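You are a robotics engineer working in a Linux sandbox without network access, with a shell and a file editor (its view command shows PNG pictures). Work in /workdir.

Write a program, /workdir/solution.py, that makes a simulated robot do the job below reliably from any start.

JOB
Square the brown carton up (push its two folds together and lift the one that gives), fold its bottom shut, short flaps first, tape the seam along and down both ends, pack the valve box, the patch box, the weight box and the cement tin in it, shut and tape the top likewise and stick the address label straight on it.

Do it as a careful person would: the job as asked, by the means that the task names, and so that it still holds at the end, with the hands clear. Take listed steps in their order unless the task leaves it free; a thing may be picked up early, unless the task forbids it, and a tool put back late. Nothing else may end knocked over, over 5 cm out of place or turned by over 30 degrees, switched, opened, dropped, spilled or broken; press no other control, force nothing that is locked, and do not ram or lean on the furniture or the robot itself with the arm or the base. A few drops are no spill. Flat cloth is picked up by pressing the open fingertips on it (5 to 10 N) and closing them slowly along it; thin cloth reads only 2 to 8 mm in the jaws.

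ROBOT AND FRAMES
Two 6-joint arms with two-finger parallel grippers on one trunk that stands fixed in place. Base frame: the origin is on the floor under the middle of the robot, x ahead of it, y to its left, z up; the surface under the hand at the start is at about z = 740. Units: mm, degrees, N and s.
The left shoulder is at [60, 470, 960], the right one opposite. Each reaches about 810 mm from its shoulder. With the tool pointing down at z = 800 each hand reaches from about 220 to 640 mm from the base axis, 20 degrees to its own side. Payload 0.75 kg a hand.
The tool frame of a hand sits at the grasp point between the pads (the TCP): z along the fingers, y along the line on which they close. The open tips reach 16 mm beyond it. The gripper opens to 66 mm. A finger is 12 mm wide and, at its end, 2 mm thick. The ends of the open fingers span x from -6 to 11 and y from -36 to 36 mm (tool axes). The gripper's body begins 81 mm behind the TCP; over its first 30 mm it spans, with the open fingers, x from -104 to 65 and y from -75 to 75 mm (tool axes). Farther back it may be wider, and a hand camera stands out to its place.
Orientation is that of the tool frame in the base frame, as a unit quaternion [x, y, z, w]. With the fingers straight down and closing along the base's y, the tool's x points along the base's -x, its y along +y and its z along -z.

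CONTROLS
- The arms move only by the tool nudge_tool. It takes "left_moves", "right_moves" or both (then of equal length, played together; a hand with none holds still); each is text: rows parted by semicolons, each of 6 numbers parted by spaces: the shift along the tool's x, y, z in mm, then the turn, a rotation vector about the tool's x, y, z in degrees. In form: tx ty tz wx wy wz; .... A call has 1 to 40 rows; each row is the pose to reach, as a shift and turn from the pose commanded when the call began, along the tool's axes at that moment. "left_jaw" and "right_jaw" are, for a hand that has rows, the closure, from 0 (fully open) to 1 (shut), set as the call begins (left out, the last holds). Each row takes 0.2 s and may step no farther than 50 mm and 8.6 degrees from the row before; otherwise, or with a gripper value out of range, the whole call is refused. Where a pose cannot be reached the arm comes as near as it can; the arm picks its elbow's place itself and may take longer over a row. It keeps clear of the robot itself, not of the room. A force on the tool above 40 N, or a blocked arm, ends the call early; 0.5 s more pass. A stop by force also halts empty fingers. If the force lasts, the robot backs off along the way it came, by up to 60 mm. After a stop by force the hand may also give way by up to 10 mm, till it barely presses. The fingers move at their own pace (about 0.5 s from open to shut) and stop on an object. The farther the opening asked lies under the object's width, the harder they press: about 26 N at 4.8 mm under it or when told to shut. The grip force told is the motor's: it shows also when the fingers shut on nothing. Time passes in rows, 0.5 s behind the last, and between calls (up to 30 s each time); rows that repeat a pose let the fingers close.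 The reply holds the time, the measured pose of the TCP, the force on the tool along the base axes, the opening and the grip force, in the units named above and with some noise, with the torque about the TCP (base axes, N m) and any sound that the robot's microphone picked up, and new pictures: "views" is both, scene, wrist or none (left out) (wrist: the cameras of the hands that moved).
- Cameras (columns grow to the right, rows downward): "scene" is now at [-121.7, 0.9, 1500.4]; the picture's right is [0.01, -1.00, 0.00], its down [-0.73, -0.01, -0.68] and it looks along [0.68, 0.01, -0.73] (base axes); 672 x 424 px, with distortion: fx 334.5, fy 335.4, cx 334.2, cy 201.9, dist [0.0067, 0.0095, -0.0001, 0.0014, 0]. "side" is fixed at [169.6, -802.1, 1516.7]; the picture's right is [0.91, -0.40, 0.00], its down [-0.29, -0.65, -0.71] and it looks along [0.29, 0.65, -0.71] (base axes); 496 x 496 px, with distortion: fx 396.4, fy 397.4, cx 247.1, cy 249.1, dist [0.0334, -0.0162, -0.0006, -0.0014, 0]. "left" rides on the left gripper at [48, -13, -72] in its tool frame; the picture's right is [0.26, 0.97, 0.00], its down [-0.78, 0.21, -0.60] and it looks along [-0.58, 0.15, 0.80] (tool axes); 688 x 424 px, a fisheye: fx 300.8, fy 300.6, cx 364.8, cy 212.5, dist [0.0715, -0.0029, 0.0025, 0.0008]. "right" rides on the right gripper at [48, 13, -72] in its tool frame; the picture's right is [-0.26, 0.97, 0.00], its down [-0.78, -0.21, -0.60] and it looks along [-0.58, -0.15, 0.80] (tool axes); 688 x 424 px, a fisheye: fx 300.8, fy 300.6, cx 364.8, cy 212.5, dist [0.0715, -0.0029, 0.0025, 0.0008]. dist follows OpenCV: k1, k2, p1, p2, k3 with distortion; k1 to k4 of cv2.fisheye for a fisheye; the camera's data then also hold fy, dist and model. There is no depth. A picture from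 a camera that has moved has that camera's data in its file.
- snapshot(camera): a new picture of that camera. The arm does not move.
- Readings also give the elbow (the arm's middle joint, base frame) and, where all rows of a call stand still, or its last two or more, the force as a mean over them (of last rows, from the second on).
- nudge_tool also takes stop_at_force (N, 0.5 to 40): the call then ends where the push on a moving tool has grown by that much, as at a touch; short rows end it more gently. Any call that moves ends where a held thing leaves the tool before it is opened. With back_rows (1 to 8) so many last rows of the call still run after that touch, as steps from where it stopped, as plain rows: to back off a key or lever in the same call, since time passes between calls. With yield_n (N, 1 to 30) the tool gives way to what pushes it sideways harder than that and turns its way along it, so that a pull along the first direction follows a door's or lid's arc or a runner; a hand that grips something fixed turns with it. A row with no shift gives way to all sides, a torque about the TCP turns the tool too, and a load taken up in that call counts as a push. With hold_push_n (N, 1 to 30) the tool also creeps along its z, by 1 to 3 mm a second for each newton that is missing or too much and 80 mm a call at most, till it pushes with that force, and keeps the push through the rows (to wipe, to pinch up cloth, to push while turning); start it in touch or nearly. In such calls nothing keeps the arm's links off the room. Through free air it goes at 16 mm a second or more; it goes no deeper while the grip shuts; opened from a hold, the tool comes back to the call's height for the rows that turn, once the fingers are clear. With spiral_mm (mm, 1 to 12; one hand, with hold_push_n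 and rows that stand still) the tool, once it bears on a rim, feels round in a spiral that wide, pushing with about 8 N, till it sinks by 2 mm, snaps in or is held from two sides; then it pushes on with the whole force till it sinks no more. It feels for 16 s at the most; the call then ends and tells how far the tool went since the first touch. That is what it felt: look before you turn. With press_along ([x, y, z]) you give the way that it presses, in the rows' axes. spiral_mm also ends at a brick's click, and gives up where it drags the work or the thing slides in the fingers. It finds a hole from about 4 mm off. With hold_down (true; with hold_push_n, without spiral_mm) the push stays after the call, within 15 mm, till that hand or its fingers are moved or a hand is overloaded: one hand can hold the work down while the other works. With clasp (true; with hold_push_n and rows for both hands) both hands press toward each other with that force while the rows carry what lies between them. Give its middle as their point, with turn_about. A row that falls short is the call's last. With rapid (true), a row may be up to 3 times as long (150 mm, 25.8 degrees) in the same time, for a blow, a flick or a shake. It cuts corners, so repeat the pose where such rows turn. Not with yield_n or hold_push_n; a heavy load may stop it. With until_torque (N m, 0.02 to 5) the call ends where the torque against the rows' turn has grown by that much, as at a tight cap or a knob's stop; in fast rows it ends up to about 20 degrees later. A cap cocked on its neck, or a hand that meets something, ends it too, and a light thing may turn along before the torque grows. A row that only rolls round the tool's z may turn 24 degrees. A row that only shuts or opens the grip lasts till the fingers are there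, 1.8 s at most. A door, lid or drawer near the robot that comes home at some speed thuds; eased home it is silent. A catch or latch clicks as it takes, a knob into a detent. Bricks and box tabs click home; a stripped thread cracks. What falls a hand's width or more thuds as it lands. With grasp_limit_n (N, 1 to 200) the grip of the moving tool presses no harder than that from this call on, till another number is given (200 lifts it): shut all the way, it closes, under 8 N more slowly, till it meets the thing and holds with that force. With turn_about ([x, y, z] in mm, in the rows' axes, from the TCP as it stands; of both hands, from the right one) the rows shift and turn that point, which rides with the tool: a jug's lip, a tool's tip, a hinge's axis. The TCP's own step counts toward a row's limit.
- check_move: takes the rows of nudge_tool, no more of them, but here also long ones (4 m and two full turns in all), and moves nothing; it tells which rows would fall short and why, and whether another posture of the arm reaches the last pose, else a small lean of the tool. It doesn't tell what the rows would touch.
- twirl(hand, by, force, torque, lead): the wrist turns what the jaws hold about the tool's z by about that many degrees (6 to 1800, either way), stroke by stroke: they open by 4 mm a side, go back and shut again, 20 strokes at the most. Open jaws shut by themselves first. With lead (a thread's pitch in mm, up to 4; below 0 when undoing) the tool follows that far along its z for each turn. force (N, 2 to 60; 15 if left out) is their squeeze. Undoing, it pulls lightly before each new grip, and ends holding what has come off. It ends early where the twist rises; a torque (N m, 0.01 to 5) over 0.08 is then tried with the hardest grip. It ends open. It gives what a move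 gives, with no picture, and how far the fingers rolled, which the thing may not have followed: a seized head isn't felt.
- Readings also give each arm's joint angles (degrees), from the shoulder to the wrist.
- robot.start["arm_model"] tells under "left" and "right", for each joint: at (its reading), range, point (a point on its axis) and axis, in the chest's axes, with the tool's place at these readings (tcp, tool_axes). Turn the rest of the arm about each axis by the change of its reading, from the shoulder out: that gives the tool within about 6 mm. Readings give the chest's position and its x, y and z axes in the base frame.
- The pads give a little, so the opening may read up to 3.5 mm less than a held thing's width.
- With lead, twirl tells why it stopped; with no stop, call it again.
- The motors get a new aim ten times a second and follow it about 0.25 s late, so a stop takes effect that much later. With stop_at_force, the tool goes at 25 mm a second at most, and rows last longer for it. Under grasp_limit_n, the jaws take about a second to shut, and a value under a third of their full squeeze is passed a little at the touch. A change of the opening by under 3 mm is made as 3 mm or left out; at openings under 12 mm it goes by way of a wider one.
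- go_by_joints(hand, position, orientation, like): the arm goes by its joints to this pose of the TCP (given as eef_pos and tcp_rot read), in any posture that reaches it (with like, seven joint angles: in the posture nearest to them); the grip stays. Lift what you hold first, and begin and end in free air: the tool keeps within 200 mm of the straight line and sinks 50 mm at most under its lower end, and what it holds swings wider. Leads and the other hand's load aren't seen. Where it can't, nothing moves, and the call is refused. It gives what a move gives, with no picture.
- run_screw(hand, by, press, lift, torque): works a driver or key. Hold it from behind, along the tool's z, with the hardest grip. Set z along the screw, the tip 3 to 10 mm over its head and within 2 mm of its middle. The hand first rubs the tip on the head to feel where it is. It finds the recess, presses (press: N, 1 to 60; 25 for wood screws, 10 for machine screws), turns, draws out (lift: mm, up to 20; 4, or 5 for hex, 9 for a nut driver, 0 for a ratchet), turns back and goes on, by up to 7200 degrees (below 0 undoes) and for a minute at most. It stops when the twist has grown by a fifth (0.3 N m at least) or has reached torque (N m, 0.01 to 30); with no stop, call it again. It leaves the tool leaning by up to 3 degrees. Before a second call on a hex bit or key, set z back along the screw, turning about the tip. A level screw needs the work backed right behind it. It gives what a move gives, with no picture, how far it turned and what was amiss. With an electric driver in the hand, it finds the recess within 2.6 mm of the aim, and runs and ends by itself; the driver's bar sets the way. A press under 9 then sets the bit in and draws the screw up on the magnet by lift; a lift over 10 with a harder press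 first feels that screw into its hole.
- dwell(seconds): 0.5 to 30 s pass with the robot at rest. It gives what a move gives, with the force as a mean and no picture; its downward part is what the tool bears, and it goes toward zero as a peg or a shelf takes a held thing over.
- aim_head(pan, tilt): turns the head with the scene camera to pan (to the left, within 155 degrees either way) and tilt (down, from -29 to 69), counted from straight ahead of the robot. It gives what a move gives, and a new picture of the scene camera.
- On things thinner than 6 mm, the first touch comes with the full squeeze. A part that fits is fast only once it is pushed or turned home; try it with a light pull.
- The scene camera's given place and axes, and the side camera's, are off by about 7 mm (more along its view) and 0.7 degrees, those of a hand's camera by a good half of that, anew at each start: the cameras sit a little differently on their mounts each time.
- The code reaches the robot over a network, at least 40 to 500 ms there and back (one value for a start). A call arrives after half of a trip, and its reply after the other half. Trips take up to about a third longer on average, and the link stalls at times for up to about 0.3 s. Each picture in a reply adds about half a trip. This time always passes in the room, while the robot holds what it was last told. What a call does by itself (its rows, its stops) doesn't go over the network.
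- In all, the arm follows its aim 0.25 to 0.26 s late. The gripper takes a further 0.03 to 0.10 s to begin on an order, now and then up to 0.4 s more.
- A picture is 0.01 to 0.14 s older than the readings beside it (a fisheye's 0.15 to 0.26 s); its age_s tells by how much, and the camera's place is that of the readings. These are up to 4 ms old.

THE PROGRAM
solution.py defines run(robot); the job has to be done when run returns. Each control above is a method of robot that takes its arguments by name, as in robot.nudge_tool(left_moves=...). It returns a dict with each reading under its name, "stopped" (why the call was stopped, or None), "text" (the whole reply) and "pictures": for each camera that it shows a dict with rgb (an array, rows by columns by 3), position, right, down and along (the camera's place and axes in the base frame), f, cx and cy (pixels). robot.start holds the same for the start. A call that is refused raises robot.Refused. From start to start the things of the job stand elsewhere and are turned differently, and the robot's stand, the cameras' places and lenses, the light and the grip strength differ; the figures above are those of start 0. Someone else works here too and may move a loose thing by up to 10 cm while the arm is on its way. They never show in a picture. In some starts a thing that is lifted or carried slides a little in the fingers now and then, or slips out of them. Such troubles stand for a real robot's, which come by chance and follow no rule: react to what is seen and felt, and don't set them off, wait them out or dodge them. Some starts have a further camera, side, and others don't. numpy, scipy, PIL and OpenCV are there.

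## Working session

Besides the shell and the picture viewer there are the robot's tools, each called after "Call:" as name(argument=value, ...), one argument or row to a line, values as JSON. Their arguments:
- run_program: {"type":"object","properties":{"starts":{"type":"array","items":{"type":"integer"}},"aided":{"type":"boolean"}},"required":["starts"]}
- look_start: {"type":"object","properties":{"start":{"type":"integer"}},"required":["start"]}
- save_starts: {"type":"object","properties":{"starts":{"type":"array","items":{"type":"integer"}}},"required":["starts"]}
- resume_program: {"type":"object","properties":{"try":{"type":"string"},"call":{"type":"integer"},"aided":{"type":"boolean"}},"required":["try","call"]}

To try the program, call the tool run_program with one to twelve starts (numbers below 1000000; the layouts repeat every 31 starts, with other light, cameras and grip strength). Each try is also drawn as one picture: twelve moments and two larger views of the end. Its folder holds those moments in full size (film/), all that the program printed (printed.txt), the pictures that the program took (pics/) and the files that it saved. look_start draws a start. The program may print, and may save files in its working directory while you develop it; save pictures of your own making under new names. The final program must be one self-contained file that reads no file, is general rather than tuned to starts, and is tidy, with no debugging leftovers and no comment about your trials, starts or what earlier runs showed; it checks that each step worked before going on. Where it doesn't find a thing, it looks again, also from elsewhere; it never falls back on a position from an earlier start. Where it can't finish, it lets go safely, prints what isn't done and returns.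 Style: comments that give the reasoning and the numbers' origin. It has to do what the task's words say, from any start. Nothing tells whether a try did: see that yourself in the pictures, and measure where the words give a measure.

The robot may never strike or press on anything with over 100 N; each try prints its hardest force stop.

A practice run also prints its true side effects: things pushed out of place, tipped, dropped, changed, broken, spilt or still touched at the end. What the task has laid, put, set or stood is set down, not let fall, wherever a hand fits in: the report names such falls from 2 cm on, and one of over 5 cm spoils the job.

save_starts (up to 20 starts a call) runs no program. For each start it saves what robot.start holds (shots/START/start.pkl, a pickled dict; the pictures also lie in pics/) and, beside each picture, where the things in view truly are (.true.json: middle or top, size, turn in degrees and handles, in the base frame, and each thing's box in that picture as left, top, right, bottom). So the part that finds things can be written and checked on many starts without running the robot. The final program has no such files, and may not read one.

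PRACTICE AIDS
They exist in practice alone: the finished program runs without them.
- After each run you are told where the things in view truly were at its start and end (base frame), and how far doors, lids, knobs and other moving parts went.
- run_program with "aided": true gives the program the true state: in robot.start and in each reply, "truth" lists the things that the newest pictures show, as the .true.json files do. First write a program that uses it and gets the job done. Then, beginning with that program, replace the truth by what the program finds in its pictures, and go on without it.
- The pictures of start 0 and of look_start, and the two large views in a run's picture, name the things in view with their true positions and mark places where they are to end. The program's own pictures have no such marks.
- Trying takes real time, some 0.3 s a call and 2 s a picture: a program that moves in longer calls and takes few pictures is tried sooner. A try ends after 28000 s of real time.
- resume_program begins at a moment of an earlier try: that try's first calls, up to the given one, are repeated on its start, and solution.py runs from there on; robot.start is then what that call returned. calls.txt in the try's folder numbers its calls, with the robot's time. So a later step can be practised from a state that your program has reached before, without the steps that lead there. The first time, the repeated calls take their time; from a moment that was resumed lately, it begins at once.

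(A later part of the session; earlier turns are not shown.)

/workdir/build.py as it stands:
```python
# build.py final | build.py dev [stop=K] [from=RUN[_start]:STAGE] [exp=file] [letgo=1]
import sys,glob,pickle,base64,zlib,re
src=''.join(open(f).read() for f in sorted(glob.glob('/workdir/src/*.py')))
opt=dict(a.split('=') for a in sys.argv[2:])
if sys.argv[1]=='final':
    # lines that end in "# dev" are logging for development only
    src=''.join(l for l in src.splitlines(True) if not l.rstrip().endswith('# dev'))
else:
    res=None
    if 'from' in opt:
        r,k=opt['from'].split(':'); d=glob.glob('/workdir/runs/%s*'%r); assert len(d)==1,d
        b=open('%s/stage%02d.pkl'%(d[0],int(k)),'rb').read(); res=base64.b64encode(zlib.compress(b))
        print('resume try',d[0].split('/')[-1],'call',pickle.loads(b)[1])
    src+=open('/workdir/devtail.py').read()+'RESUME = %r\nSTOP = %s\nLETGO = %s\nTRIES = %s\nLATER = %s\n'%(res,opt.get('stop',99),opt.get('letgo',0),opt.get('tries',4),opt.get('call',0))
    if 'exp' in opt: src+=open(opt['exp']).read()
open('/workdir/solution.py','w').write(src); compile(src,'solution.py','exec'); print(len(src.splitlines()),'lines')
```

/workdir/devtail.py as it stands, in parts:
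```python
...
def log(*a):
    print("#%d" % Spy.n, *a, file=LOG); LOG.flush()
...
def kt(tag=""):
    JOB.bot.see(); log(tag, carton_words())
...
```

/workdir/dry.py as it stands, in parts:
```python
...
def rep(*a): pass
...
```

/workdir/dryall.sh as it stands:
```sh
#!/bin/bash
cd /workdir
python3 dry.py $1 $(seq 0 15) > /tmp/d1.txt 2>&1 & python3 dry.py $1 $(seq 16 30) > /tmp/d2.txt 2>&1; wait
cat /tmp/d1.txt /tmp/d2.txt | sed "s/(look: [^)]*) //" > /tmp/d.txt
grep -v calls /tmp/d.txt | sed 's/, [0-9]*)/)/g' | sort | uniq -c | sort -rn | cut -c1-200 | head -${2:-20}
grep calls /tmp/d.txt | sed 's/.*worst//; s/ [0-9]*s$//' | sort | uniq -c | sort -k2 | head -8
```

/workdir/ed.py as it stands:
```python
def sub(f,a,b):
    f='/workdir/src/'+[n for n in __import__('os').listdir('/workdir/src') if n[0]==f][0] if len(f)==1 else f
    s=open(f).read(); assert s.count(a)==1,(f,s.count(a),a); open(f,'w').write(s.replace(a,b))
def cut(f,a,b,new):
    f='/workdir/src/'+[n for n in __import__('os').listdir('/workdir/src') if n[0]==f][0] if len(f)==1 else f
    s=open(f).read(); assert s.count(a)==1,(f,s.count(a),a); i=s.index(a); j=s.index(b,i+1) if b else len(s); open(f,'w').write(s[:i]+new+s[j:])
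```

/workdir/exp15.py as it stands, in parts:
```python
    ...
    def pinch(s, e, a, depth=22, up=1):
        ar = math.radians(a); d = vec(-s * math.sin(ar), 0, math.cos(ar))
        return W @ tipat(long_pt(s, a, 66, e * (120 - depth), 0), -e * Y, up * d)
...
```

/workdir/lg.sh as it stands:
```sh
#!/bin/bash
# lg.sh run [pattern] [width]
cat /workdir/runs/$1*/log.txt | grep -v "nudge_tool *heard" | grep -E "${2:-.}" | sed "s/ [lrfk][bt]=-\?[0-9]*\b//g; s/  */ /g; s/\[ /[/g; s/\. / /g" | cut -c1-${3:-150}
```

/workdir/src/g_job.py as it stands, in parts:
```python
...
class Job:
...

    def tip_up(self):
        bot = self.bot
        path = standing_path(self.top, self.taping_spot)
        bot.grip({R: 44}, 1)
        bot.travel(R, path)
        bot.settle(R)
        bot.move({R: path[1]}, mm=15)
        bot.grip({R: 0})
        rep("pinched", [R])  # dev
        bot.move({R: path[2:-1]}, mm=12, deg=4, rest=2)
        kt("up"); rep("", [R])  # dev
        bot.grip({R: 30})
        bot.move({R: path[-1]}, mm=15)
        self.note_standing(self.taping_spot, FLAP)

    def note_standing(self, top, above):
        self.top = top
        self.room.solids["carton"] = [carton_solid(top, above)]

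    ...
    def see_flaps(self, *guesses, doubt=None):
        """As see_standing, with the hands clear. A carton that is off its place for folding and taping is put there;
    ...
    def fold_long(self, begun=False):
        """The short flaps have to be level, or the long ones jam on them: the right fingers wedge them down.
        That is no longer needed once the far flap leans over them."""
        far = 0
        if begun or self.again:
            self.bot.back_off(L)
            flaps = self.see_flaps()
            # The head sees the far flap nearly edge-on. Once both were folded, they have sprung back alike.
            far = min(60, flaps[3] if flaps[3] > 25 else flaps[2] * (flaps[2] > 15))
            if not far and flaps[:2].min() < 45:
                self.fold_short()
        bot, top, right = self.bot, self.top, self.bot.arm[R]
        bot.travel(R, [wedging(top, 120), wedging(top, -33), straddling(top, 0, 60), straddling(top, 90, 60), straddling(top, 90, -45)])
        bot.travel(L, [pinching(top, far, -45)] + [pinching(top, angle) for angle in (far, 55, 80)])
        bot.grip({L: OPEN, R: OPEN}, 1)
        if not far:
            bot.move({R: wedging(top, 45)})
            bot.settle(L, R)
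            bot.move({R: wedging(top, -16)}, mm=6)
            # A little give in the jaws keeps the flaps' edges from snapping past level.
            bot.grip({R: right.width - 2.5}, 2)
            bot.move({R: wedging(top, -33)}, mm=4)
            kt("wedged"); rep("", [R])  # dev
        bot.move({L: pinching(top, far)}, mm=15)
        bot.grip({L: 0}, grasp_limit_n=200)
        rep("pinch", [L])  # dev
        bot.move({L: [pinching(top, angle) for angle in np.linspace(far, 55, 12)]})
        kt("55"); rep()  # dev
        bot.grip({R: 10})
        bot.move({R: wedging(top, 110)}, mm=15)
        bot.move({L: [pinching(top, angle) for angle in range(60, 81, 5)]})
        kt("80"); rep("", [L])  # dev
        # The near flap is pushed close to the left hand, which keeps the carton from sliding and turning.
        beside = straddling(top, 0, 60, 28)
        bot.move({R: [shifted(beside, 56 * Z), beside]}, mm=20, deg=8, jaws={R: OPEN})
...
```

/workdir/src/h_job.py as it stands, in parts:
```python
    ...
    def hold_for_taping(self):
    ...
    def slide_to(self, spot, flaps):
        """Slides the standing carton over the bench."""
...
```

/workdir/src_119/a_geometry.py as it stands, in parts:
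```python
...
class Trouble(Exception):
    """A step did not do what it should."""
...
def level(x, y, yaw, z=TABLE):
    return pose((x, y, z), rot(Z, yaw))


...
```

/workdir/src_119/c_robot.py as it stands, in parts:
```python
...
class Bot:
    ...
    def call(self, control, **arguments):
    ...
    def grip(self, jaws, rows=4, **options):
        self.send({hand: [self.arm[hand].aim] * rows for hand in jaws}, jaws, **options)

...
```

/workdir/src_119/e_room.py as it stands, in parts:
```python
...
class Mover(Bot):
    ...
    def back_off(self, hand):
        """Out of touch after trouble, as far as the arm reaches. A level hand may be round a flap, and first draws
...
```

Call:
resume_program(
  try="119_start61",
  call=556,
  aided=true,
)

```text
start 61: the program ran to its end; ended at 1273 s after 129 calls; force stops 0; side effects: none; picture: runs/120_start61/film.png
truly, at the start (base frame, mm): brown carton middle [422.0, -121.0, 742.0], turned -88.0 degrees; valve box middle [309.0, 78.0, 761.0], turned -156.0 degrees; brown carton inside top [377.0, -123.0, 828.0], turned -88.0 degrees; patch box middle [336.0, 202.0, 756.0], turned 124.0 degrees; weight box middle [451.0, 237.0, 757.0], turned 159.0 degrees; cement tin middle [414.0, 82.0, 766.0], turned 55.0 degrees; address label middle [551.0, 187.0, 815.0], turned -96.0 degrees; brown carton left bottom flap middle [330.0, -90.0, 749.0], turned to 0.0 degrees (shut 90.0, open 0.0); brown carton front bottom flap middle [328.0, -125.0, 742.0], turned to 0.0 degrees (shut 90.0, open 0.0); brown carton left wall middle [420.0, -86.0, 749.0], turned to 2.0 degrees (shut 90.0, open 0.0); brown carton back bottom flap middle [335.0, -295.0, 752.0], turned to 0.0 degrees (shut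 90.0, open 0.0); brown carton back wall middle [429.0, -291.0, 752.0], turned to 178.0 degrees (shut 90.0, open 0.0); brown carton right bottom flap middle [341.0, -330.0, 745.0], turned to -0.0 degrees (shut 90.0, open 0.0); brown carton left top flap middle [510.0, -82.0, 749.0], turned to 0.0 degrees (shut 90.0, open 0.0); brown carton right wall middle [431.0, -326.0, 745.0], turned to 2.0 degrees (shut 90.0, open 0.0); brown carton front top flap middle [516.0, -117.0, 742.0], turned to 0.0 degrees (shut 90.0, open 0.0)
truly, at the end (base frame, mm): brown carton middle [480.0, -122.0, 792.0], turned -51.0 degrees; valve box middle [477.0, -196.0, 768.0], turned 125.0 degrees; brown carton inside top [412.0, -176.0, 748.0], turned -51.0 degrees; patch box middle [364.0, -175.0, 763.0], turned 132.0 degrees; weight box middle [424.0, -128.0, 764.0], turned 130.0 degrees; cement tin middle [417.0, -241.0, 773.0], turned 90.0 degrees; address label middle [551.0, 187.0, 815.0], turned -96.0 degrees; brown carton right top flap middle [461.0, -239.0, 839.0], turned to 90.0 degrees (shut 90.0, open 0.0); brown carton right wall middle [489.0, -272.0, 792.0], turned to 89.0 degrees (shut 90.0, open 0.0); brown carton back top flap middle [379.0, -206.0, 843.0], turned to 90.2 degrees (shut 90.0, open 0.0); brown carton front top flap middle [446.0, -149.0, 843.0], turned to 90.3 degrees (shut 90.0, open 0.0); red tape gun middle [471.0, -505.0, 769.0], turned 19.0 degrees; brown carton right bottom flap middle [461.0, -239.0, 745.0], turned to 89.7 degrees (shut 90.0, open 0.0); brown carton back wall middle [346.0, -232.0, 792.0], turned to 91.0 degrees (shut 90.0, open 0.0); brown carton back bottom flap middle [379.0, -206.0, 742.0], turned to 90.0 degrees (shut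 90.0, open 0.0); brown carton left top flap middle [364.0, -115.0, 839.0], turned to 90.0 degrees (shut 90.0, open 0.0)
truly, parts that move: brown carton left bottom flap turns from 90 (shut) to 0 (open) degrees: 0 at the start, 0 to 118 on the way, 89.7 at the end; brown carton front bottom flap turns from 90 (shut) to 0 (open) degrees: 0 at the start, 0 to 90.3 on the way, 90 at the end; brown carton left wall turns from 90 (shut) to 0 (open) degrees: 2 at the start, 2 to 131.4 on the way, 89 at the end; brown carton back bottom flap turns from 90 (shut) to 0 (open) degrees: 0 at the start, -1.4 to 90.3 on the way, 90 at the end; brown carton back wall turns from 90 (shut) to 0 (open) degrees: 178 at the start, 48.6 to 178 on the way, 91 at the end; brown carton right bottom flap turns from 90 (shut) to 0 (open) degrees: -0 at the start, -0.1 to 118.5 on the way, 89.7 at the end; brown carton left top flap turns from 90 (shut) to 0 (open) degrees: 0 at the start, 0 to 120.1 on the way, 90 at the end; brown carton right wall turns from 90 (shut) to 0 (open) degrees: 2 at the start, 2 to 131.4 on the way, 89 at the end
again: the right hand has lost what it held [('lay_tape', 2382), ('take_gun', 2254), ('move', 760)]
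reached step 19
```

```bash
cd /workdir && ./lg.sh 120_start61 "seam hold|again" | head -8; cat > x_b.py <<'EOF'
def before(job):
    job.gun_home = job.gun_home if job.gun_home is not None else job.gun
    job.note_standing(level(470, -135, 15, job.top[2, 3]), 50)
EOF
python3 build.py dev from=119_start61:17 stop=19 letgo=1 call=649 exp=x_b.py
```

```text
#557 seam hold [-2.4 6.1 7.6]
#558 seam hold [-2.1 7 7.6]
#571 PRINT again: the right hand has lost what it held [('lay_tape', 2382), ('take_gun', 2254), ('move', 760)]
#571 seam hold [-4.2 -3.3 9.6]
#578 seam hold [-5.1 10.5 6.7]
#579 seam hold [-5.9 10.8 6.7]
#662 seam hold [69.1 76.9 58.9]
resume try 119_start61 call 556
2774 lines
```

Call:
resume_program(
  try="119_start61",
  call=649,
  aided=true,
)

```text
start 61: the program ran to its end; ended at 1441 s after 115 calls; force stops 2, the hardest at 45 N; side effects: none; picture: runs/121_start61/film.png
truly, at the start (base frame, mm): brown carton middle [422.0, -121.0, 742.0], turned -88.0 degrees; valve box middle [309.0, 78.0, 761.0], turned -156.0 degrees; brown carton inside top [377.0, -123.0, 828.0], turned -88.0 degrees; patch box middle [336.0, 202.0, 756.0], turned 124.0 degrees; weight box middle [451.0, 237.0, 757.0], turned 159.0 degrees; cement tin middle [414.0, 82.0, 766.0], turned 55.0 degrees; address label middle [551.0, 187.0, 815.0], turned -96.0 degrees; brown carton left bottom flap middle [330.0, -90.0, 749.0], turned to 0.0 degrees (shut 90.0, open 0.0); brown carton front bottom flap middle [328.0, -125.0, 742.0], turned to 0.0 degrees (shut 90.0, open 0.0); brown carton left wall middle [420.0, -86.0, 749.0], turned to 2.0 degrees (shut 90.0, open 0.0); brown carton back bottom flap middle [335.0, -295.0, 752.0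], turned to 0.0 degrees (shut 90.0, open 0.0); brown carton back wall middle [429.0, -291.0, 752.0], turned to 178.0 degrees (shut 90.0, open 0.0); brown carton right bottom flap middle [341.0, -330.0, 745.0], turned to -0.0 degrees (shut 90.0, open 0.0); brown carton left top flap middle [510.0, -82.0, 749.0], turned to 0.0 degrees (shut 90.0, open 0.0); brown carton right wall middle [431.0, -326.0, 745.0], turned to 2.0 degrees (shut 90.0, open 0.0); brown carton front top flap middle [516.0, -117.0, 742.0], turned to 0.0 degrees (shut 90.0, open 0.0)
truly, at the end (base frame, mm): brown carton middle [388.0, -91.0, 792.0], turned 6.0 degrees; valve box middle [450.0, -133.0, 768.0], turned -177.0 degrees; patch box middle [371.0, -217.0, 763.0], turned -171.0 degrees; weight box middle [363.0, -141.0, 764.0], turned -173.0 degrees; cement tin middle [456.0, -208.0, 773.0], turned 147.0 degrees; address label middle [551.0, 187.0, 815.0], turned -96.0 degrees; brown carton back top flap middle [406.0, -229.0, 869.0], turned to 52.9 degrees (shut 90.0, open 0.0); brown carton right top flap middle [477.0, -169.0, 841.0], turned to 88.1 degrees (shut 90.0, open 0.0); brown carton front top flap middle [392.0, -125.0, 869.0], turned to 53.0 degrees (shut 90.0, open 0.0); brown carton back wall middle [410.0, -264.0, 792.0], turned to 90.9 degrees (shut 90.0, open 0.0); brown carton left top flap middle [321.0, -186.0, 841.0], turned to 88.1 degrees (shut 90.0, open 0.0)
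truly, parts that move: brown carton left bottom flap turns from 90 (shut) to 0 (open) degrees: 0 at the start, 0 to 0 on the way, 0 at the end; brown carton front bottom flap turns from 90 (shut) to 0 (open) degrees: 0 at the start, 0 to 0 on the way, 0 at the end; brown carton left wall turns from 90 (shut) to 0 (open) degrees: 2 at the start, 2 to 89.1 on the way, 89.1 at the end; brown carton back bottom flap turns from 90 (shut) to 0 (open) degrees: 0 at the start, 0 to 90 on the way, 90 at the end; brown carton back wall turns from 90 (shut) to 0 (open) degrees: 178 at the start, 90.9 to 178 on the way, 90.9 at the end; brown carton right bottom flap turns from 90 (shut) to 0 (open) degrees: -0 at the start, -0 to 89.7 on the way, 89.7 at the end; brown carton left top flap turns from 90 (shut) to 0 (open) degrees: 0 at the start, 0 to 90 on the way, 88.1 at the end; brown carton right wall turns from 90 (shut) to 0 (open) degrees: 2 at the start, 2 to 89.1 on the way, 89.1 at the end
again: the left arm can't reach [424. -54. 898.] [('lay_tape', 2380), ('hold_for_taping', 2368), ('see_flaps', 2064)]
again: the tape gun can't be put in its place [('lay_tape', 2378), ('put_gun_back', 2277), ('fetch_gun', 2207)]
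again: the tape gun can't be put in its place [('lay_tape', 2378), ('put_gun_back', 2277), ('fetch_gun', 2207)]
again: the tape gun can't be put in its place [('lay_tape', 2378), ('put_gun_back', 2277), ('fetch_gun', 2207)]
FAILED 17 tape the top Trouble("the tape gun can't be put in its place")
```

```bash
cd /workdir && ./lg.sh 121_start61 "." 170 | grep -v "seam hold" | head -60
```

```text
#661 standing [448.9 -133.1 13.2 2.6 87.9 74.8 44.2 42.8] 0.38 K [398.8 -177.7 792 ] yaw -83.1 l_z 0.00 h_z 1.00 th 90
#662 standing [446 -208.7 8.5 -1.3 81.7 73.2 39.5 40 ] 0.41 K [398.8 -177.7 792 ] yaw -83.1 l_z 0.00 h_z 1.00 th 90
#665 standing [446.4 -208.8 8.3 -1.1 83.2 73.2 39.8 36.3] 0.41 K [398.8 -177.7 792 ] yaw -83.1 l_z 0.00 h_z 1.00 th 90
#666 PRINT again: the left arm can't reach [424 -54 898.] [('lay_tape', 2380), ('hold_for_taping', 2368), ('see_flaps', 2064)]
#691 PRINT again: the tape gun can't be put in its place [('lay_tape', 2378), ('put_gun_back', 2277), ('fetch_gun', 2207)]
#714 PRINT again: the tape gun can't be put in its place [('lay_tape', 2378), ('put_gun_back', 2277), ('fetch_gun', 2207)]
#737 PRINT again: the tape gun can't be put in its place [('lay_tape', 2378), ('put_gun_back', 2277), ('fetch_gun', 2207)]
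#737 FAILED 17 tape the top Trouble("the tape gun can't be put in its place") [('attempt', 1622), ('lay_tape', 2378), ('put_gun_back', 2277), ('fetch_gun', 2207)]
```

View /workdir/runs/121_start61/film.png

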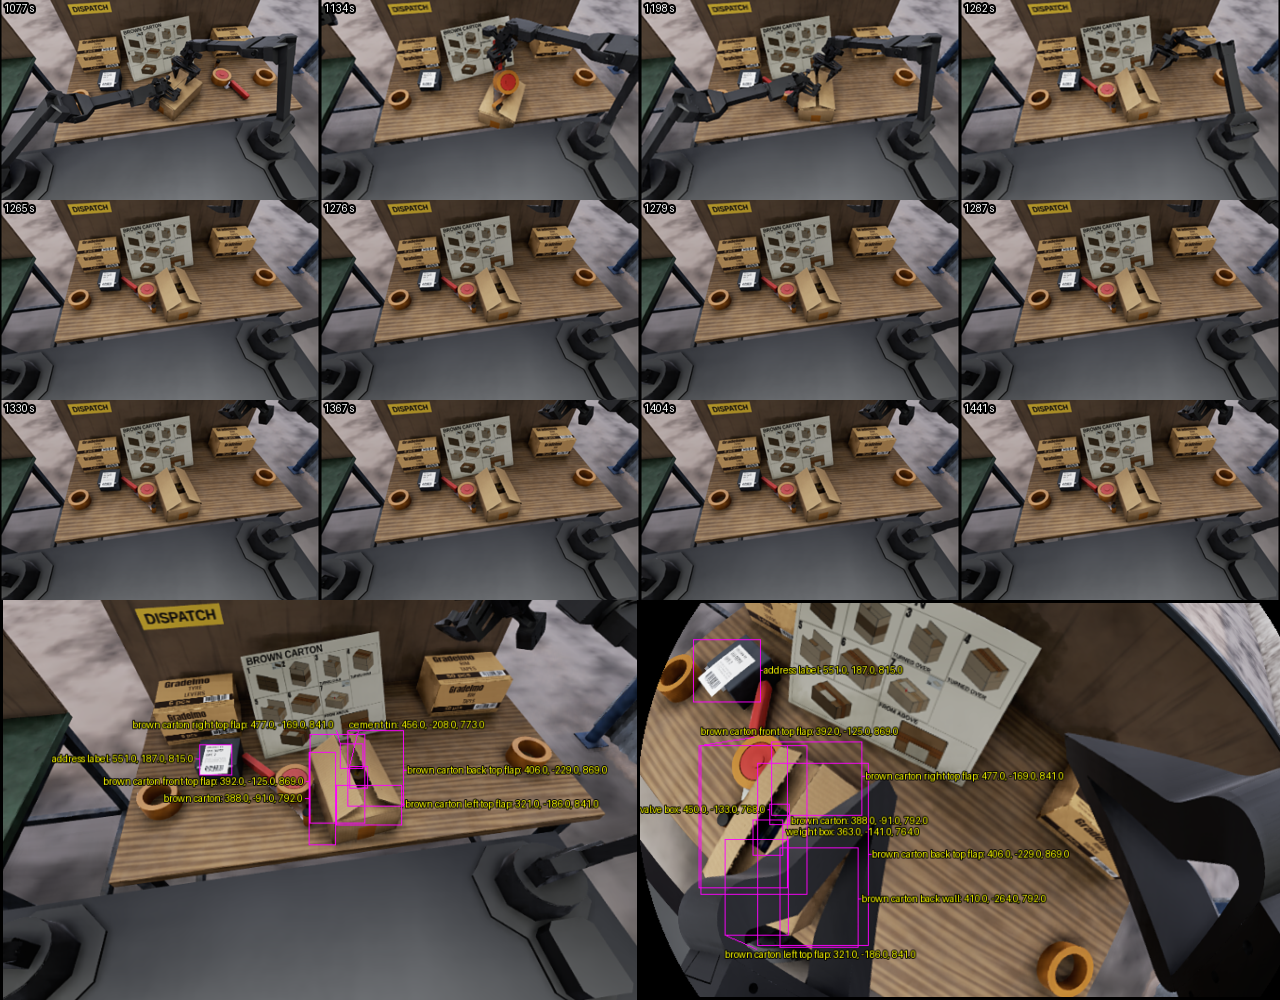

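```bash
cd /workdir && cat > x_b.py <<'EOF'
def before(job):
    job.bot.back_off(L)
    flaps = job.see_flaps()
    job.slide_to(level(465, -140, 22), flaps)
    log("=== displaced")
EOF
python3 build.py dev from=119_start61:17 stop=19 letgo=1 exp=x_b.py
```

```text
resume try 119_start61 call 556
2776 lines
```

Call:
resume_program(
  try="119_start61",
  call=556,
  aided=true,
)

```text
start 61: the program ran to its end; ended at 1982 s after 446 calls; force stops 3, the hardest at 40 N; side effects: none; picture: runs/122_start61/film.png
truly, at the start (base frame, mm): brown carton middle [422.0, -121.0, 742.0], turned -88.0 degrees; valve box middle [309.0, 78.0, 761.0], turned -156.0 degrees; brown carton inside top [377.0, -123.0, 828.0], turned -88.0 degrees; patch box middle [336.0, 202.0, 756.0], turned 124.0 degrees; weight box middle [451.0, 237.0, 757.0], turned 159.0 degrees; cement tin middle [414.0, 82.0, 766.0], turned 55.0 degrees; address label middle [551.0, 187.0, 815.0], turned -96.0 degrees; brown carton left bottom flap middle [330.0, -90.0, 749.0], turned to 0.0 degrees (shut 90.0, open 0.0); brown carton front bottom flap middle [328.0, -125.0, 742.0], turned to 0.0 degrees (shut 90.0, open 0.0); brown carton left wall middle [420.0, -86.0, 749.0], turned to 2.0 degrees (shut 90.0, open 0.0); brown carton back bottom flap middle [335.0, -295.0, 752.0], turned to 0.0 degrees (shut 90.0, open 0.0); brown carton back wall middle [429.0, -291.0, 752.0], turned to 178.0 degrees (shut 90.0, open 0.0); brown carton right bottom flap middle [341.0, -330.0, 745.0], turned to -0.0 degrees (shut 90.0, open 0.0); brown carton left top flap middle [510.0, -82.0, 749.0], turned to 0.0 degrees (shut 90.0, open 0.0); brown carton right wall middle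 [431.0, -326.0, 745.0], turned to 2.0 degrees (shut 90.0, open 0.0); brown carton front top flap middle [516.0, -117.0, 742.0], turned to 0.0 degrees (shut 90.0, open 0.0)
truly, at the end (base frame, mm): brown carton middle [485.0, -139.0, 792.0], turned -52.0 degrees; patch box middle [353.0, -182.0, 763.0], turned 134.0 degrees; address label middle [551.0, 187.0, 815.0], turned -96.0 degrees; brown carton right top flap middle [466.0, -256.0, 839.0], turned to 90.0 degrees (shut 90.0, open 0.0); brown carton right wall middle [493.0, -289.0, 792.0], turned to 89.3 degrees (shut 90.0, open 0.0); brown carton back top flap middle [384.0, -221.0, 843.0], turned to 90.2 degrees (shut 90.0, open 0.0); red tape gun middle [475.0, -503.0, 769.0], turned 19.0 degrees; brown carton front top flap middle [451.0, -166.0, 843.0], turned to 90.3 degrees (shut 90.0, open 0.0); brown carton right bottom flap middle [466.0, -256.0, 745.0], turned to 89.7 degrees (shut 90.0, open 0.0); brown carton back wall middle [350.0, -248.0, 792.0], turned to 90.7 degrees (shut 90.0, open 0.0); brown carton back bottom flap middle [384.0, -221.0, 742.0], turned to 90.0 degrees (shut 90.0, open 0.0); brown carton left top flap middle [369.0, -132.0, 839.0], turned to 90.0 degrees (shut 90.0, open 0.0); leaflet middle [717.0, -138.0, 873.0], turned -77.0 degrees; brown carton left wall middle [342.0, -98.0, 792.0], turned to 89.3 degrees (shut 90.0, open 0.0); sealed stock box middle [790.0, -650.0, 805.0], turned -93.0 degrees; spare tape roll middle [470.0, -740.0, 764.0], turned -90.0 degrees
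truly, parts that move: brown carton left bottom flap turns from 90 (shut) to 0 (open) degrees: 0 at the start, 0 to 0 on the way, 0 at the end; brown carton front bottom flap turns from 90 (shut) to 0 (open) degrees: 0 at the start, 0 to 90 on the way, 90 at the end; brown carton left wall turns from 90 (shut) to 0 (open) degrees: 2 at the start, 2 to 89.3 on the way, 89.3 at the end; brown carton back bottom flap turns from 90 (shut) to 0 (open) degrees: 0 at the start, 0 to 90 on the way, 90 at the end; brown carton back wall turns from 90 (shut) to 0 (open) degrees: 178 at the start, 90.7 to 178 on the way, 90.7 at the end; brown carton right bottom flap turns from 90 (shut) to 0 (open) degrees: -0 at the start, -0 to 89.7 on the way, 89.7 at the end; brown carton left top flap turns from 90 (shut) to 0 (open) degrees: 0 at the start, 0 to 90 on the way, 90 at the end; brown carton right wall turns from 90 (shut) to 0 (open) degrees: 2 at the start, 2 to 89.3 on the way, 89.3 at the end
again: a move was stopped in row 12 (left hand): the force on the tool passed its limit at 40 N (the readings are from after the stop); the commanded pose is now the measured one [('lay_tape', 2380), ('hold_for_taping', 2372), ('fold_long', 2138)]
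again: a move was stopped in row 12 (left hand): the force on the tool passed its limit at 40 N (the readings are from after the stop); the commanded pose is now the measured one [('lay_tape', 2380), ('hold_for_taping', 2372), ('fold_long', 2138)]
again: a move was stopped in row 12 (left hand): the force on the tool passed its limit at 40 N (the readings are from after the stop); the commanded pose is now the measured one [('lay_tape', 2380), ('hold_for_taping', 2372), ('fold_long', 2138)]
reached step 19
```

```bash
cd /workdir && ./lg.sh 122_start61 "standing|carried K|===|again|pinch|55 K|80 K|near K|over K|shut K|held K|tape" 170 | head -40
```

```text
#560 standing [412.6 -177.8 38.6 1.2 84.5 89.7 32.5 56.2] 0.66 K [413.1 -176.9 792 ] yaw 38.5 l_z -0.00 h_z 1.00 th 89
#563 standing [412.6 -177.8 38.6 0.9 85 90.1 32.5 56 ] 0.66 K [413.1 -176.9 792 ] yaw 38.5 l_z -0.00 h_z 1.00 th 89
#575 carried K [402 -166.7 792.2] yaw 19.0 l_z -0.00 h_z 1.00 th 89
#580 standing [412 -174.2 13.6 -2.1 82 82.1 29.1 60.6] 0.41 K [401.9 -166.5 792 ] yaw 19.5 l_z 0.00 h_z 1.00 th 90
#589 carried K [487.9 -133.8 792.2] yaw 22.4 l_z -0.00 h_z 1.00 th 89
#594 standing [488.6 -134.6 22.9 0.1 85 88.2 27 50.7] 0.62 K [487.9 -134.1 792 ] yaw 22.9 l_z 0.00 h_z 1.00 th 90
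#603 carried K [469.7 -142.3 792.2] yaw 19.9 l_z -0.00 h_z 1.00 th 89
#608 standing [470.2 -142.4 20.1 -0.2 85.1 88.4 35 51.2] 0.58 K [469.5 -142 792.1] yaw 20.5 l_z 0.00 h_z 1.00 th 90
#608 === displaced
#615 standing [470.1 -142.4 20.2 -0.1 84.6 86.7 43 53.9] 0.65 K [469.5 -142 792.1] yaw 20.5 l_z 0.00 h_z 1.00 th 90
#618 standing [470.1 -142.3 20.3 -0.2 84.5 88.2 43 51.4] 0.64 K [469.5 -142 792.1] yaw 20.5 l_z 0.00 h_z 1.00 th 90
#627 carried K [453.8 -143.3 792.2] yaw 37.6 l_z -0.00 h_z 1.00 th 89
#632 standing [454.5 -144.8 38.1 0.3 88.3 92.3 53.5 54.9] 0.73 K [453.6 -143.1 792 ] yaw 38.1 l_z 0.00 h_z 1.00 th 90
#641 carried K [416 -174.6 792.2] yaw 37.8 l_z -0.00 h_z 1.00 th 89
#646 standing [416.1 -176.1 38.4 0.9 85.3 91 53.3 56 ] 0.71 K [415.8 -174.6 792 ] yaw 38.4 l_z 0.00 h_z 1.00 th 90
#652 standing [415.8 -175.6 37.8 -0.4 85.3 90.9 83 61.7] 0.66 K [415.8 -174.6 792 ] yaw 38.4 l_z 0.00 h_z 1.00 th 90
#657 pinch l at [370.6 -66.9 876.7] err [1.1 0.3 0.7] [0.4 -0.3 -0.1] F [-5.3 7.9 5.4] w 0.0
#659 55 K [431.8 -197.3 792.2] yaw 37.6 l_z -0.00 h_z 1.00 th 89
#663 80 K [431.8 -197.3 792.2] yaw 37.6 l_z -0.00 h_z 1.00 th 89
#666 near K [446.9 -180.1 792.2] yaw 28.5 l_z -0.00 h_z 1.00 th 89
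#669 over K [441.2 -183.3 792.2] yaw 31.9 l_z -0.00 h_z 1.00 th 89
#673 hand over K [454.5 -176.3 792.2] yaw 36.4 l_z -0.00 h_z 1.00 th 89
#676 shut K [460.2 -172 792.2] yaw 38.7 l_z -0.00 h_z 1.00 th 89
#682 PRINT again: a move was stopped in row 12 (left hand): the force on the tool passed its limit at 40 N (the readings are from after the stop); the commanded pose is n
#692 standing [464.6 -176.9 38.1 0.7 86.5 91 80.7 56.2] 0.67 K [463.9 -175.2 792 ] yaw 37.6 l_z 0.00 h_z 1.00 th 89
#695 standing [464.4 -176.5 38.2 0.8 86.8 90.9 80.7 55.6] 0.67 K [463.9 -175.2 792 ] yaw 37.6 l_z 0.00 h_z 1.00 th 89
#707 carried K [426.8 -166.8 792.2] yaw 38.0 l_z -0.00 h_z 1.00 th 89
#712 standing [427.2 -168.2 38.1 0.1 86.4 91 82 55.6] 0.66 K [426.3 -166.7 792 ] yaw 38.6 l_z 0.00 h_z 1.00 th 90
#721 carried K [415.5 -175.1 792.2] yaw 38.2 l_z -0.00 h_z 1.00 th 89
#726 standing [415.6 -176.1 38.4 0.6 85.7 90.7 83.2 55.7] 0.65 K [415.3 -174.7 792 ] yaw 38.6 l_z 0.00 h_z 1.00 th 90
#732 standing [415.3 -175.8 37.9 -0.5 85.3 90.6 83.1 59.9] 0.65 K [415.3 -174.7 792 ] yaw 38.6 l_z 0.00 h_z 1.00 th 90
#737 pinch l at [368.6 -68.8 875.1] err [-0.3 -1.4 -0.9] [0.5 -0.2 -0.1] F [-5.2 8.1 4.8] w 0.0
#739 55 K [431.9 -198.1 792.2] yaw 37.8 l_z -0.00 h_z 1.00 th 89
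#743 80 K [431.9 -198.1 792.2] yaw 37.8 l_z -0.00 h_z 1.00 th 89
#746 near K [446.5 -180.6 792.2] yaw 28.6 l_z -0.00 h_z 1.00 th 89
#749 over K [441.6 -183.5 792.2] yaw 31.6 l_z -0.00 h_z 1.00 th 89
#753 hand over K [454.2 -177.1 792.2] yaw 36.1 l_z -0.00 h_z 1.00 th 89
#756 shut K [460.5 -172 792.2] yaw 39.4 l_z -0.00 h_z 1.00 th 89
#762 PRINT again: a move was stopped in row 12 (left hand): the force on the tool passed its limit at 40 N (the readings are from after the stop); the commanded pose is n
#772 standing [465.1 -176.8 38.6 0.6 86.3 90.9 80.8 57.3] 0.67 K [464.5 -175.5 792 ] yaw 38.2 l_z 0.00 h_z 1.00 th 89
```

```bash
cd /workdir && cat > /tmp/e1.py <<'EOF'
from ed import *
sub('g','''            # The head sees the far flap nearly edge-on. Once both were folded, they have sprung back alike.
            far = min(60, flaps[3] if flaps[3] > 25 else flaps[2] * (flaps[2] > 15))
''','''            # The head sees the far flap nearly edge-on; once both were folded, they have sprung back alike.
            # Past 40 degrees the lower of the open fingers would come too near the end wall.
            far = min(40, flaps[3] if flaps[3] > 25 else flaps[2] * (flaps[2] > 15))
''')
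EOF
python3 /tmp/e1.py; cat > x_b.py <<'EOF'
def before(job):
    job.bot.back_off(L)
    job.bot.call("dwell", seconds=20)
def experiment(job):
    job.hold_for_taping()
    kt("end")
EOF
python3 build.py dev from=119_start61:17 stop=17 letgo=1 exp=x_b.py
```

```text
resume try 119_start61 call 556
2778 lines
```

Call:
resume_program(
  try="119_start61",
  call=556,
  aided=true,
)

```text
start 61: the program ran to its end; ended at 1190 s after 45 calls; force stops 0; side effects: depot carton back top is still touched; depot carton front top is still touched; picture: runs/123_start61/film.png
truly, at the start (base frame, mm): brown carton middle [422.0, -121.0, 742.0], turned -88.0 degrees; valve box middle [309.0, 78.0, 761.0], turned -156.0 degrees; brown carton inside top [377.0, -123.0, 828.0], turned -88.0 degrees; patch box middle [336.0, 202.0, 756.0], turned 124.0 degrees; weight box middle [451.0, 237.0, 757.0], turned 159.0 degrees; cement tin middle [414.0, 82.0, 766.0], turned 55.0 degrees; address label middle [551.0, 187.0, 815.0], turned -96.0 degrees; brown carton left bottom flap middle [330.0, -90.0, 749.0], turned to 0.0 degrees (shut 90.0, open 0.0); brown carton front bottom flap middle [328.0, -125.0, 742.0], turned to 0.0 degrees (shut 90.0, open 0.0); brown carton left wall middle [420.0, -86.0, 749.0], turned to 2.0 degrees (shut 90.0, open 0.0); brown carton back bottom flap middle [335.0, -295.0, 752.0], turned to 0.0 degrees (shut 90.0, open 0.0); brown carton back wall middle [429.0, -291.0, 752.0], turned to 178.0 degrees (shut 90.0, open 0.0); brown carton right bottom flap middle [341.0, -330.0, 745.0], turned to -0.0 degrees (shut 90.0, open 0.0); brown carton left top flap middle [510.0, -82.0, 749.0], turned to 0.0 degrees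 (shut 90.0, open 0.0); brown carton right wall middle [431.0, -326.0, 745.0], turned to 2.0 degrees (shut 90.0, open 0.0); brown carton front top flap middle [516.0, -117.0, 742.0], turned to 0.0 degrees (shut 90.0, open 0.0)
truly, at the end (base frame, mm): brown carton middle [480.0, -123.0, 792.0], turned -51.0 degrees; patch box middle [364.0, -177.0, 763.0], turned 132.0 degrees; address label middle [551.0, 187.0, 815.0], turned -96.0 degrees; brown carton back top flap middle [380.0, -207.0, 843.0], turned to 90.3 degrees (shut 90.0, open 0.0); brown carton front top flap middle [446.0, -150.0, 843.0], turned to 90.3 degrees (shut 90.0, open 0.0); brown carton left top flap middle [364.0, -117.0, 839.0], turned to 90.0 degrees (shut 90.0, open 0.0); brown carton right top flap middle [462.0, -240.0, 839.0], turned to 90.0 degrees (shut 90.0, open 0.0); brown carton back wall middle [346.0, -234.0, 792.0], turned to 90.9 degrees (shut 90.0, open 0.0); brown carton back bottom flap middle [380.0, -207.0, 742.0], turned to 90.0 degrees (shut 90.0, open 0.0); brown carton left wall middle [336.0, -84.0, 792.0], turned to 89.1 degrees (shut 90.0, open 0.0); brown carton left bottom flap middle [364.0, -117.0, 745.0], turned to 89.7 degrees (shut 90.0, open 0.0); brown carton right bottom flap middle [462.0, -240.0, 745.0], turned to 89.7 degrees (shut 90.0, open 0.0); brown carton right wall middle [490.0, -273.0, 792.0], turned to 89.1 degrees (shut 90.0, open 0.0); leaflet middle [717.0, -138.0, 873.0], turned -77.0 degrees; red tape gun middle [476.0, -502.0, 769.0], turned 19.0 degrees; label feeder middle [577.0, 184.0, 777.0], turned -96.0 degrees
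truly, parts that move: brown carton left bottom flap turns from 90 (shut) to 0 (open) degrees: 0 at the start, 0 to 89.7 on the way, 89.7 at the end; brown carton front bottom flap turns from 90 (shut) to 0 (open) degrees: 0 at the start, 0 to 0 on the way, 0 at the end; brown carton left wall turns from 90 (shut) to 0 (open) degrees: 2 at the start, 2 to 89.1 on the way, 89.1 at the end; brown carton back bottom flap turns from 90 (shut) to 0 (open) degrees: 0 at the start, 0 to 90 on the way, 90 at the end; brown carton back wall turns from 90 (shut) to 0 (open) degrees: 178 at the start, 90.9 to 178 on the way, 90.9 at the end; brown carton right bottom flap turns from 90 (shut) to 0 (open) degrees: -0 at the start, -0 to 89.7 on the way, 89.7 at the end; brown carton left top flap turns from 90 (shut) to 0 (open) degrees: 0 at the start, 0 to 90 on the way, 90 at the end; brown carton right wall turns from 90 (shut) to 0 (open) degrees: 2 at the start, 2 to 89.1 on the way, 89.1 at the end
reached step 17
```

```bash
cd /workdir && ./lg.sh 123_start61 "standing|carried K|===|again|pinch|55 K|80 K|near K|over K|shut K|held K|tape|FAIL|seam|end K" 170 | head -40
```

```text
#558 seam hold [1.6 17.5 172 ]
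#558 seam hold [1.6 17.5 172 ]
#561 standing [412.6 -178 38.6 0.3 85.6 91.6 83.6 57.3] 0.65 K [413.1 -176.9 792 ] yaw 38.5 l_z -0.00 h_z 1.00 th 89
#565 standing [412.3 -177.9 38.6 0.1 85.8 91 83.5 65.7] 0.65 K [413.1 -176.9 792 ] yaw 38.5 l_z -0.00 h_z 1.00 th 89
#572 pinch l at [376 -60.5 892.4] err [-0.1 0.5 -1.2] [0.7 -0.4 -0.1] F [-6.3 9.6 3.7] w 2.9
#574 55 K [412.9 -178.5 792.2] yaw 39.0 l_z -0.00 h_z 1.00 th 89
#578 80 K [413 -179.5 792.2] yaw 39.0 l_z -0.00 h_z 1.00 th 89
#581 near K [413.2 -180.3 792.2] yaw 38.8 l_z -0.00 h_z 1.00 th 89
#584 over K [413.5 -180.5 792.2] yaw 39.0 l_z -0.00 h_z 1.00 th 89
#588 hand over K [413 -178.5 792.2] yaw 39.0 l_z -0.00 h_z 1.00 th 89
#591 shut K [413 -178.5 792.2] yaw 39.0 l_z -0.00 h_z 1.00 th 89
#598 held K [413 -178.5 792.2] yaw 39.0 l_z -0.00 h_z 1.00 th 89
#599 seam hold [-2.4 9.7 6 ]
#601 end K [413 -178.5 792.2] yaw 39.0 l_z -0.00 h_z 1.00 th 89
```

```bash
cd /workdir && cat runs/11[0-9]_start*/log.txt | grep -E "^#[0-9]+ pinch " | awk '{print $NF}' | sort -n | uniq -c | tr '\n' ';'; echo; cat runs/11[0-9]_start*/log.txt | grep -E "^#[0-9]+ pinched " | awk '{print $NF}' | sort -n | uniq -c | tr '\n' ';'; echo; cat runs/11[0-9]_start*/log.txt | grep -E "again:" | sed 's/^#[0-9]* PRINT again: //; s/, [0-9]*)/)/g; s/(the readings.*one//' | sort | uniq -c | sort -rn | cut -c1-200
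```

```text
      1 0.0;      2 2.2;      5 2.3;     15 2.4;     17 2.5;      6 2.6;      5 2.7;      2 2.8;
      2 3.6;      6 3.7;      2 3.8;      1 3.9;      2 4.0;      2 4.1;      2 4.2;      1 4.3;      1 4.4;      1 4.5;      2 4.6;      1 4.7;      1 5.1;      1 5.6;      1 5.7;
      6 no room to square the carton up [('make_room'), ('plan')]
      5 the left hand has lost what it held [('pack'), ('take'), ('move')]
      4 the right hand has lost what it held [('lay_tape'), ('take_gun'), ('move')]
      3 the tape gun can't be put in its place [('finish_taping'), ('put_gun_back'), ('fetch_gun')]
      3 the left arm fell short [('fold_long'), ('grip'), ('send')]
      3 the cement tin isn't in the jaws [('make_room'), ('take')]
      3 no way to take the patch box [('pack'), ('take')]
      2 the right arm can't reach [ 528. -302.  976.] [('turn_over'), ('slide_to'), ('clasp')]
      2 the patch box isn't in the jaws [('pack'), ('take')]
      2 the left hand has lost what it held [('make_room'), ('set_down'), ('travel')]
      2 the cement tin isn't seen [('recover'), ('see_good')]
      2 the carton won't slide to its place [('lay_tape'), ('hold_for_taping'), ('see_flaps')]
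      2 a move was stopped in row 3 (right hand): the force on the tool passed its limit at 40 N  [('lay_tape'), ('put_gun_back'), ('travel')]
      1 the weight box isn't in the jaws [('pack'), ('take')]
      1 the valve box isn't in the jaws [('make_room'), ('take')]
      1 the tape has a gap [('finish_taping')]
      1 the tape gun isn't seen in the hand [('lay_tape'), ('take_gun'), ('see_held_gun')]
      1 the right arm fell short [('lay_tape'), ('tape_wall'), ('roll')]
      1 the right arm fell short [('lay_tape'), ('tape_wall'), ('hover')]
      1 the right arm can't reach [ 527. -302.  976.] [('turn_over'), ('slide_to'), ('clasp')]
      1 the patch box isn't in the jaws [('make_room'), ('take')]
      1 the patch box isn't in the carton [('pack')]
      1 the left hand has lost what it held [('make_room'), ('take'), ('move')]
      1 the label isn't in the fingers [('stick_label'), ('see_held_label')]
      1 a move was stopped in row 4 (left hand): the force on the tool passed its limit at 44 N  [('pack'), ('take'), ('move')]
      1 a move was stopped in row 3 (right hand): the force on the tool passed its limit at 40 N  [('recover'), ('back_off'), ('send')]
      1 a move was stopped in row 2 (right hand): the force on the tool passed its limit at 40 N  [('recover'), ('back_off'), ('send')]
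      1 a move was stopped in row 2 (right hand): the force on the tool passed its limit at 40 N  [('lay_tape'), ('tape_wall'), ('roll')]
      1 a move was stopped in row 2 (left hand): the force on the tool passed its limit at 56 N  [('make_room'), ('set_down'), ('settle')]
      1 a move was stopped in row 2 (left hand): the force on the tool passed its limit at 48 N  [('make_room'), ('set_down'), ('settle')]
      1 a move was stopped in row 2 (left hand): the force on the tool passed its limit at 47 N  [('make_room'), ('set_down'), ('settle')]
      1 a move was stopped in row 12 (left hand): the force on the tool passed its limit at 40 N  [('lay_tape'), ('hold_for_taping'), ('fold_long')]
      1 a move was stopped in row 11 (right hand): the force on the tool passed its limit at 40 N  [('lay_tape'), ('put_gun_back'), ('travel')]
      1 a move was stopped in row 1 (right hand): the force on the tool passed its limit at 40 N  [('finish_taping'), ('put_gun_back'), ('grip')]
```

```bash
cd /workdir && cat > /tmp/e1.py <<'EOF'
from ed import *
sub('g','''        bot.grip({L: 0}, grasp_limit_n=200)
        rep("pinch", [L])  # dev
''','''        self.pinch(L)
''')
sub('g','''        bot.grip({R: 0})
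        rep("pinched", [R])  # dev
''','''        self.pinch(R)
''')
sub('g','''    def tip_up(self):
''','''    def pinch(self, hand):
        """The card reads over 2 mm in the jaws."""
        self.bot.grip({hand: 0}, grasp_limit_n=200)
        rep("pinch", [hand])  # dev
        if self.bot.arm[hand].width < 1:
            raise Trouble("the flap isn't in the fingers")

    def tip_up(self):
''')
EOF
python3 /tmp/e1.py; grep -n "width" dry.py mock.py | head; ./dryall.sh; python3 build.py dev tries=4 letgo=1
```

```text
dry.py:15:        for h,a in s.arm.items(): a.q=vec(10,-15,95,0,45,0); a.pose=a.aim=a.told=a.read=fk(h,a.q); a.force=np.zeros(3); a.width=66
dry.py:32:            if h+'_jaw' in k: a.width=a.jaw or {'take':45,'take_gun':22,'fetch_gun':22,'see_held_gun':22}.get(caller('take','take_gun','fetch_gun','see_held_gun'),3)
dry.py:35:                if random.random()<.6 and a.load is not None and a.load_width>5: a.load=None; W['fallen']=a.hand==R
      4 again: no room to square the carton up [('make_room'), ('plan')]
      1 8 FAILED make room no room to square the carton up
     28  (0, 'left', ['fold_long', 'move'])
      2  (2, 'left', ['fold_long', 'move'])
      1  (36, 'left', ['<lambda>', 'back_off'])
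2777 lines
```

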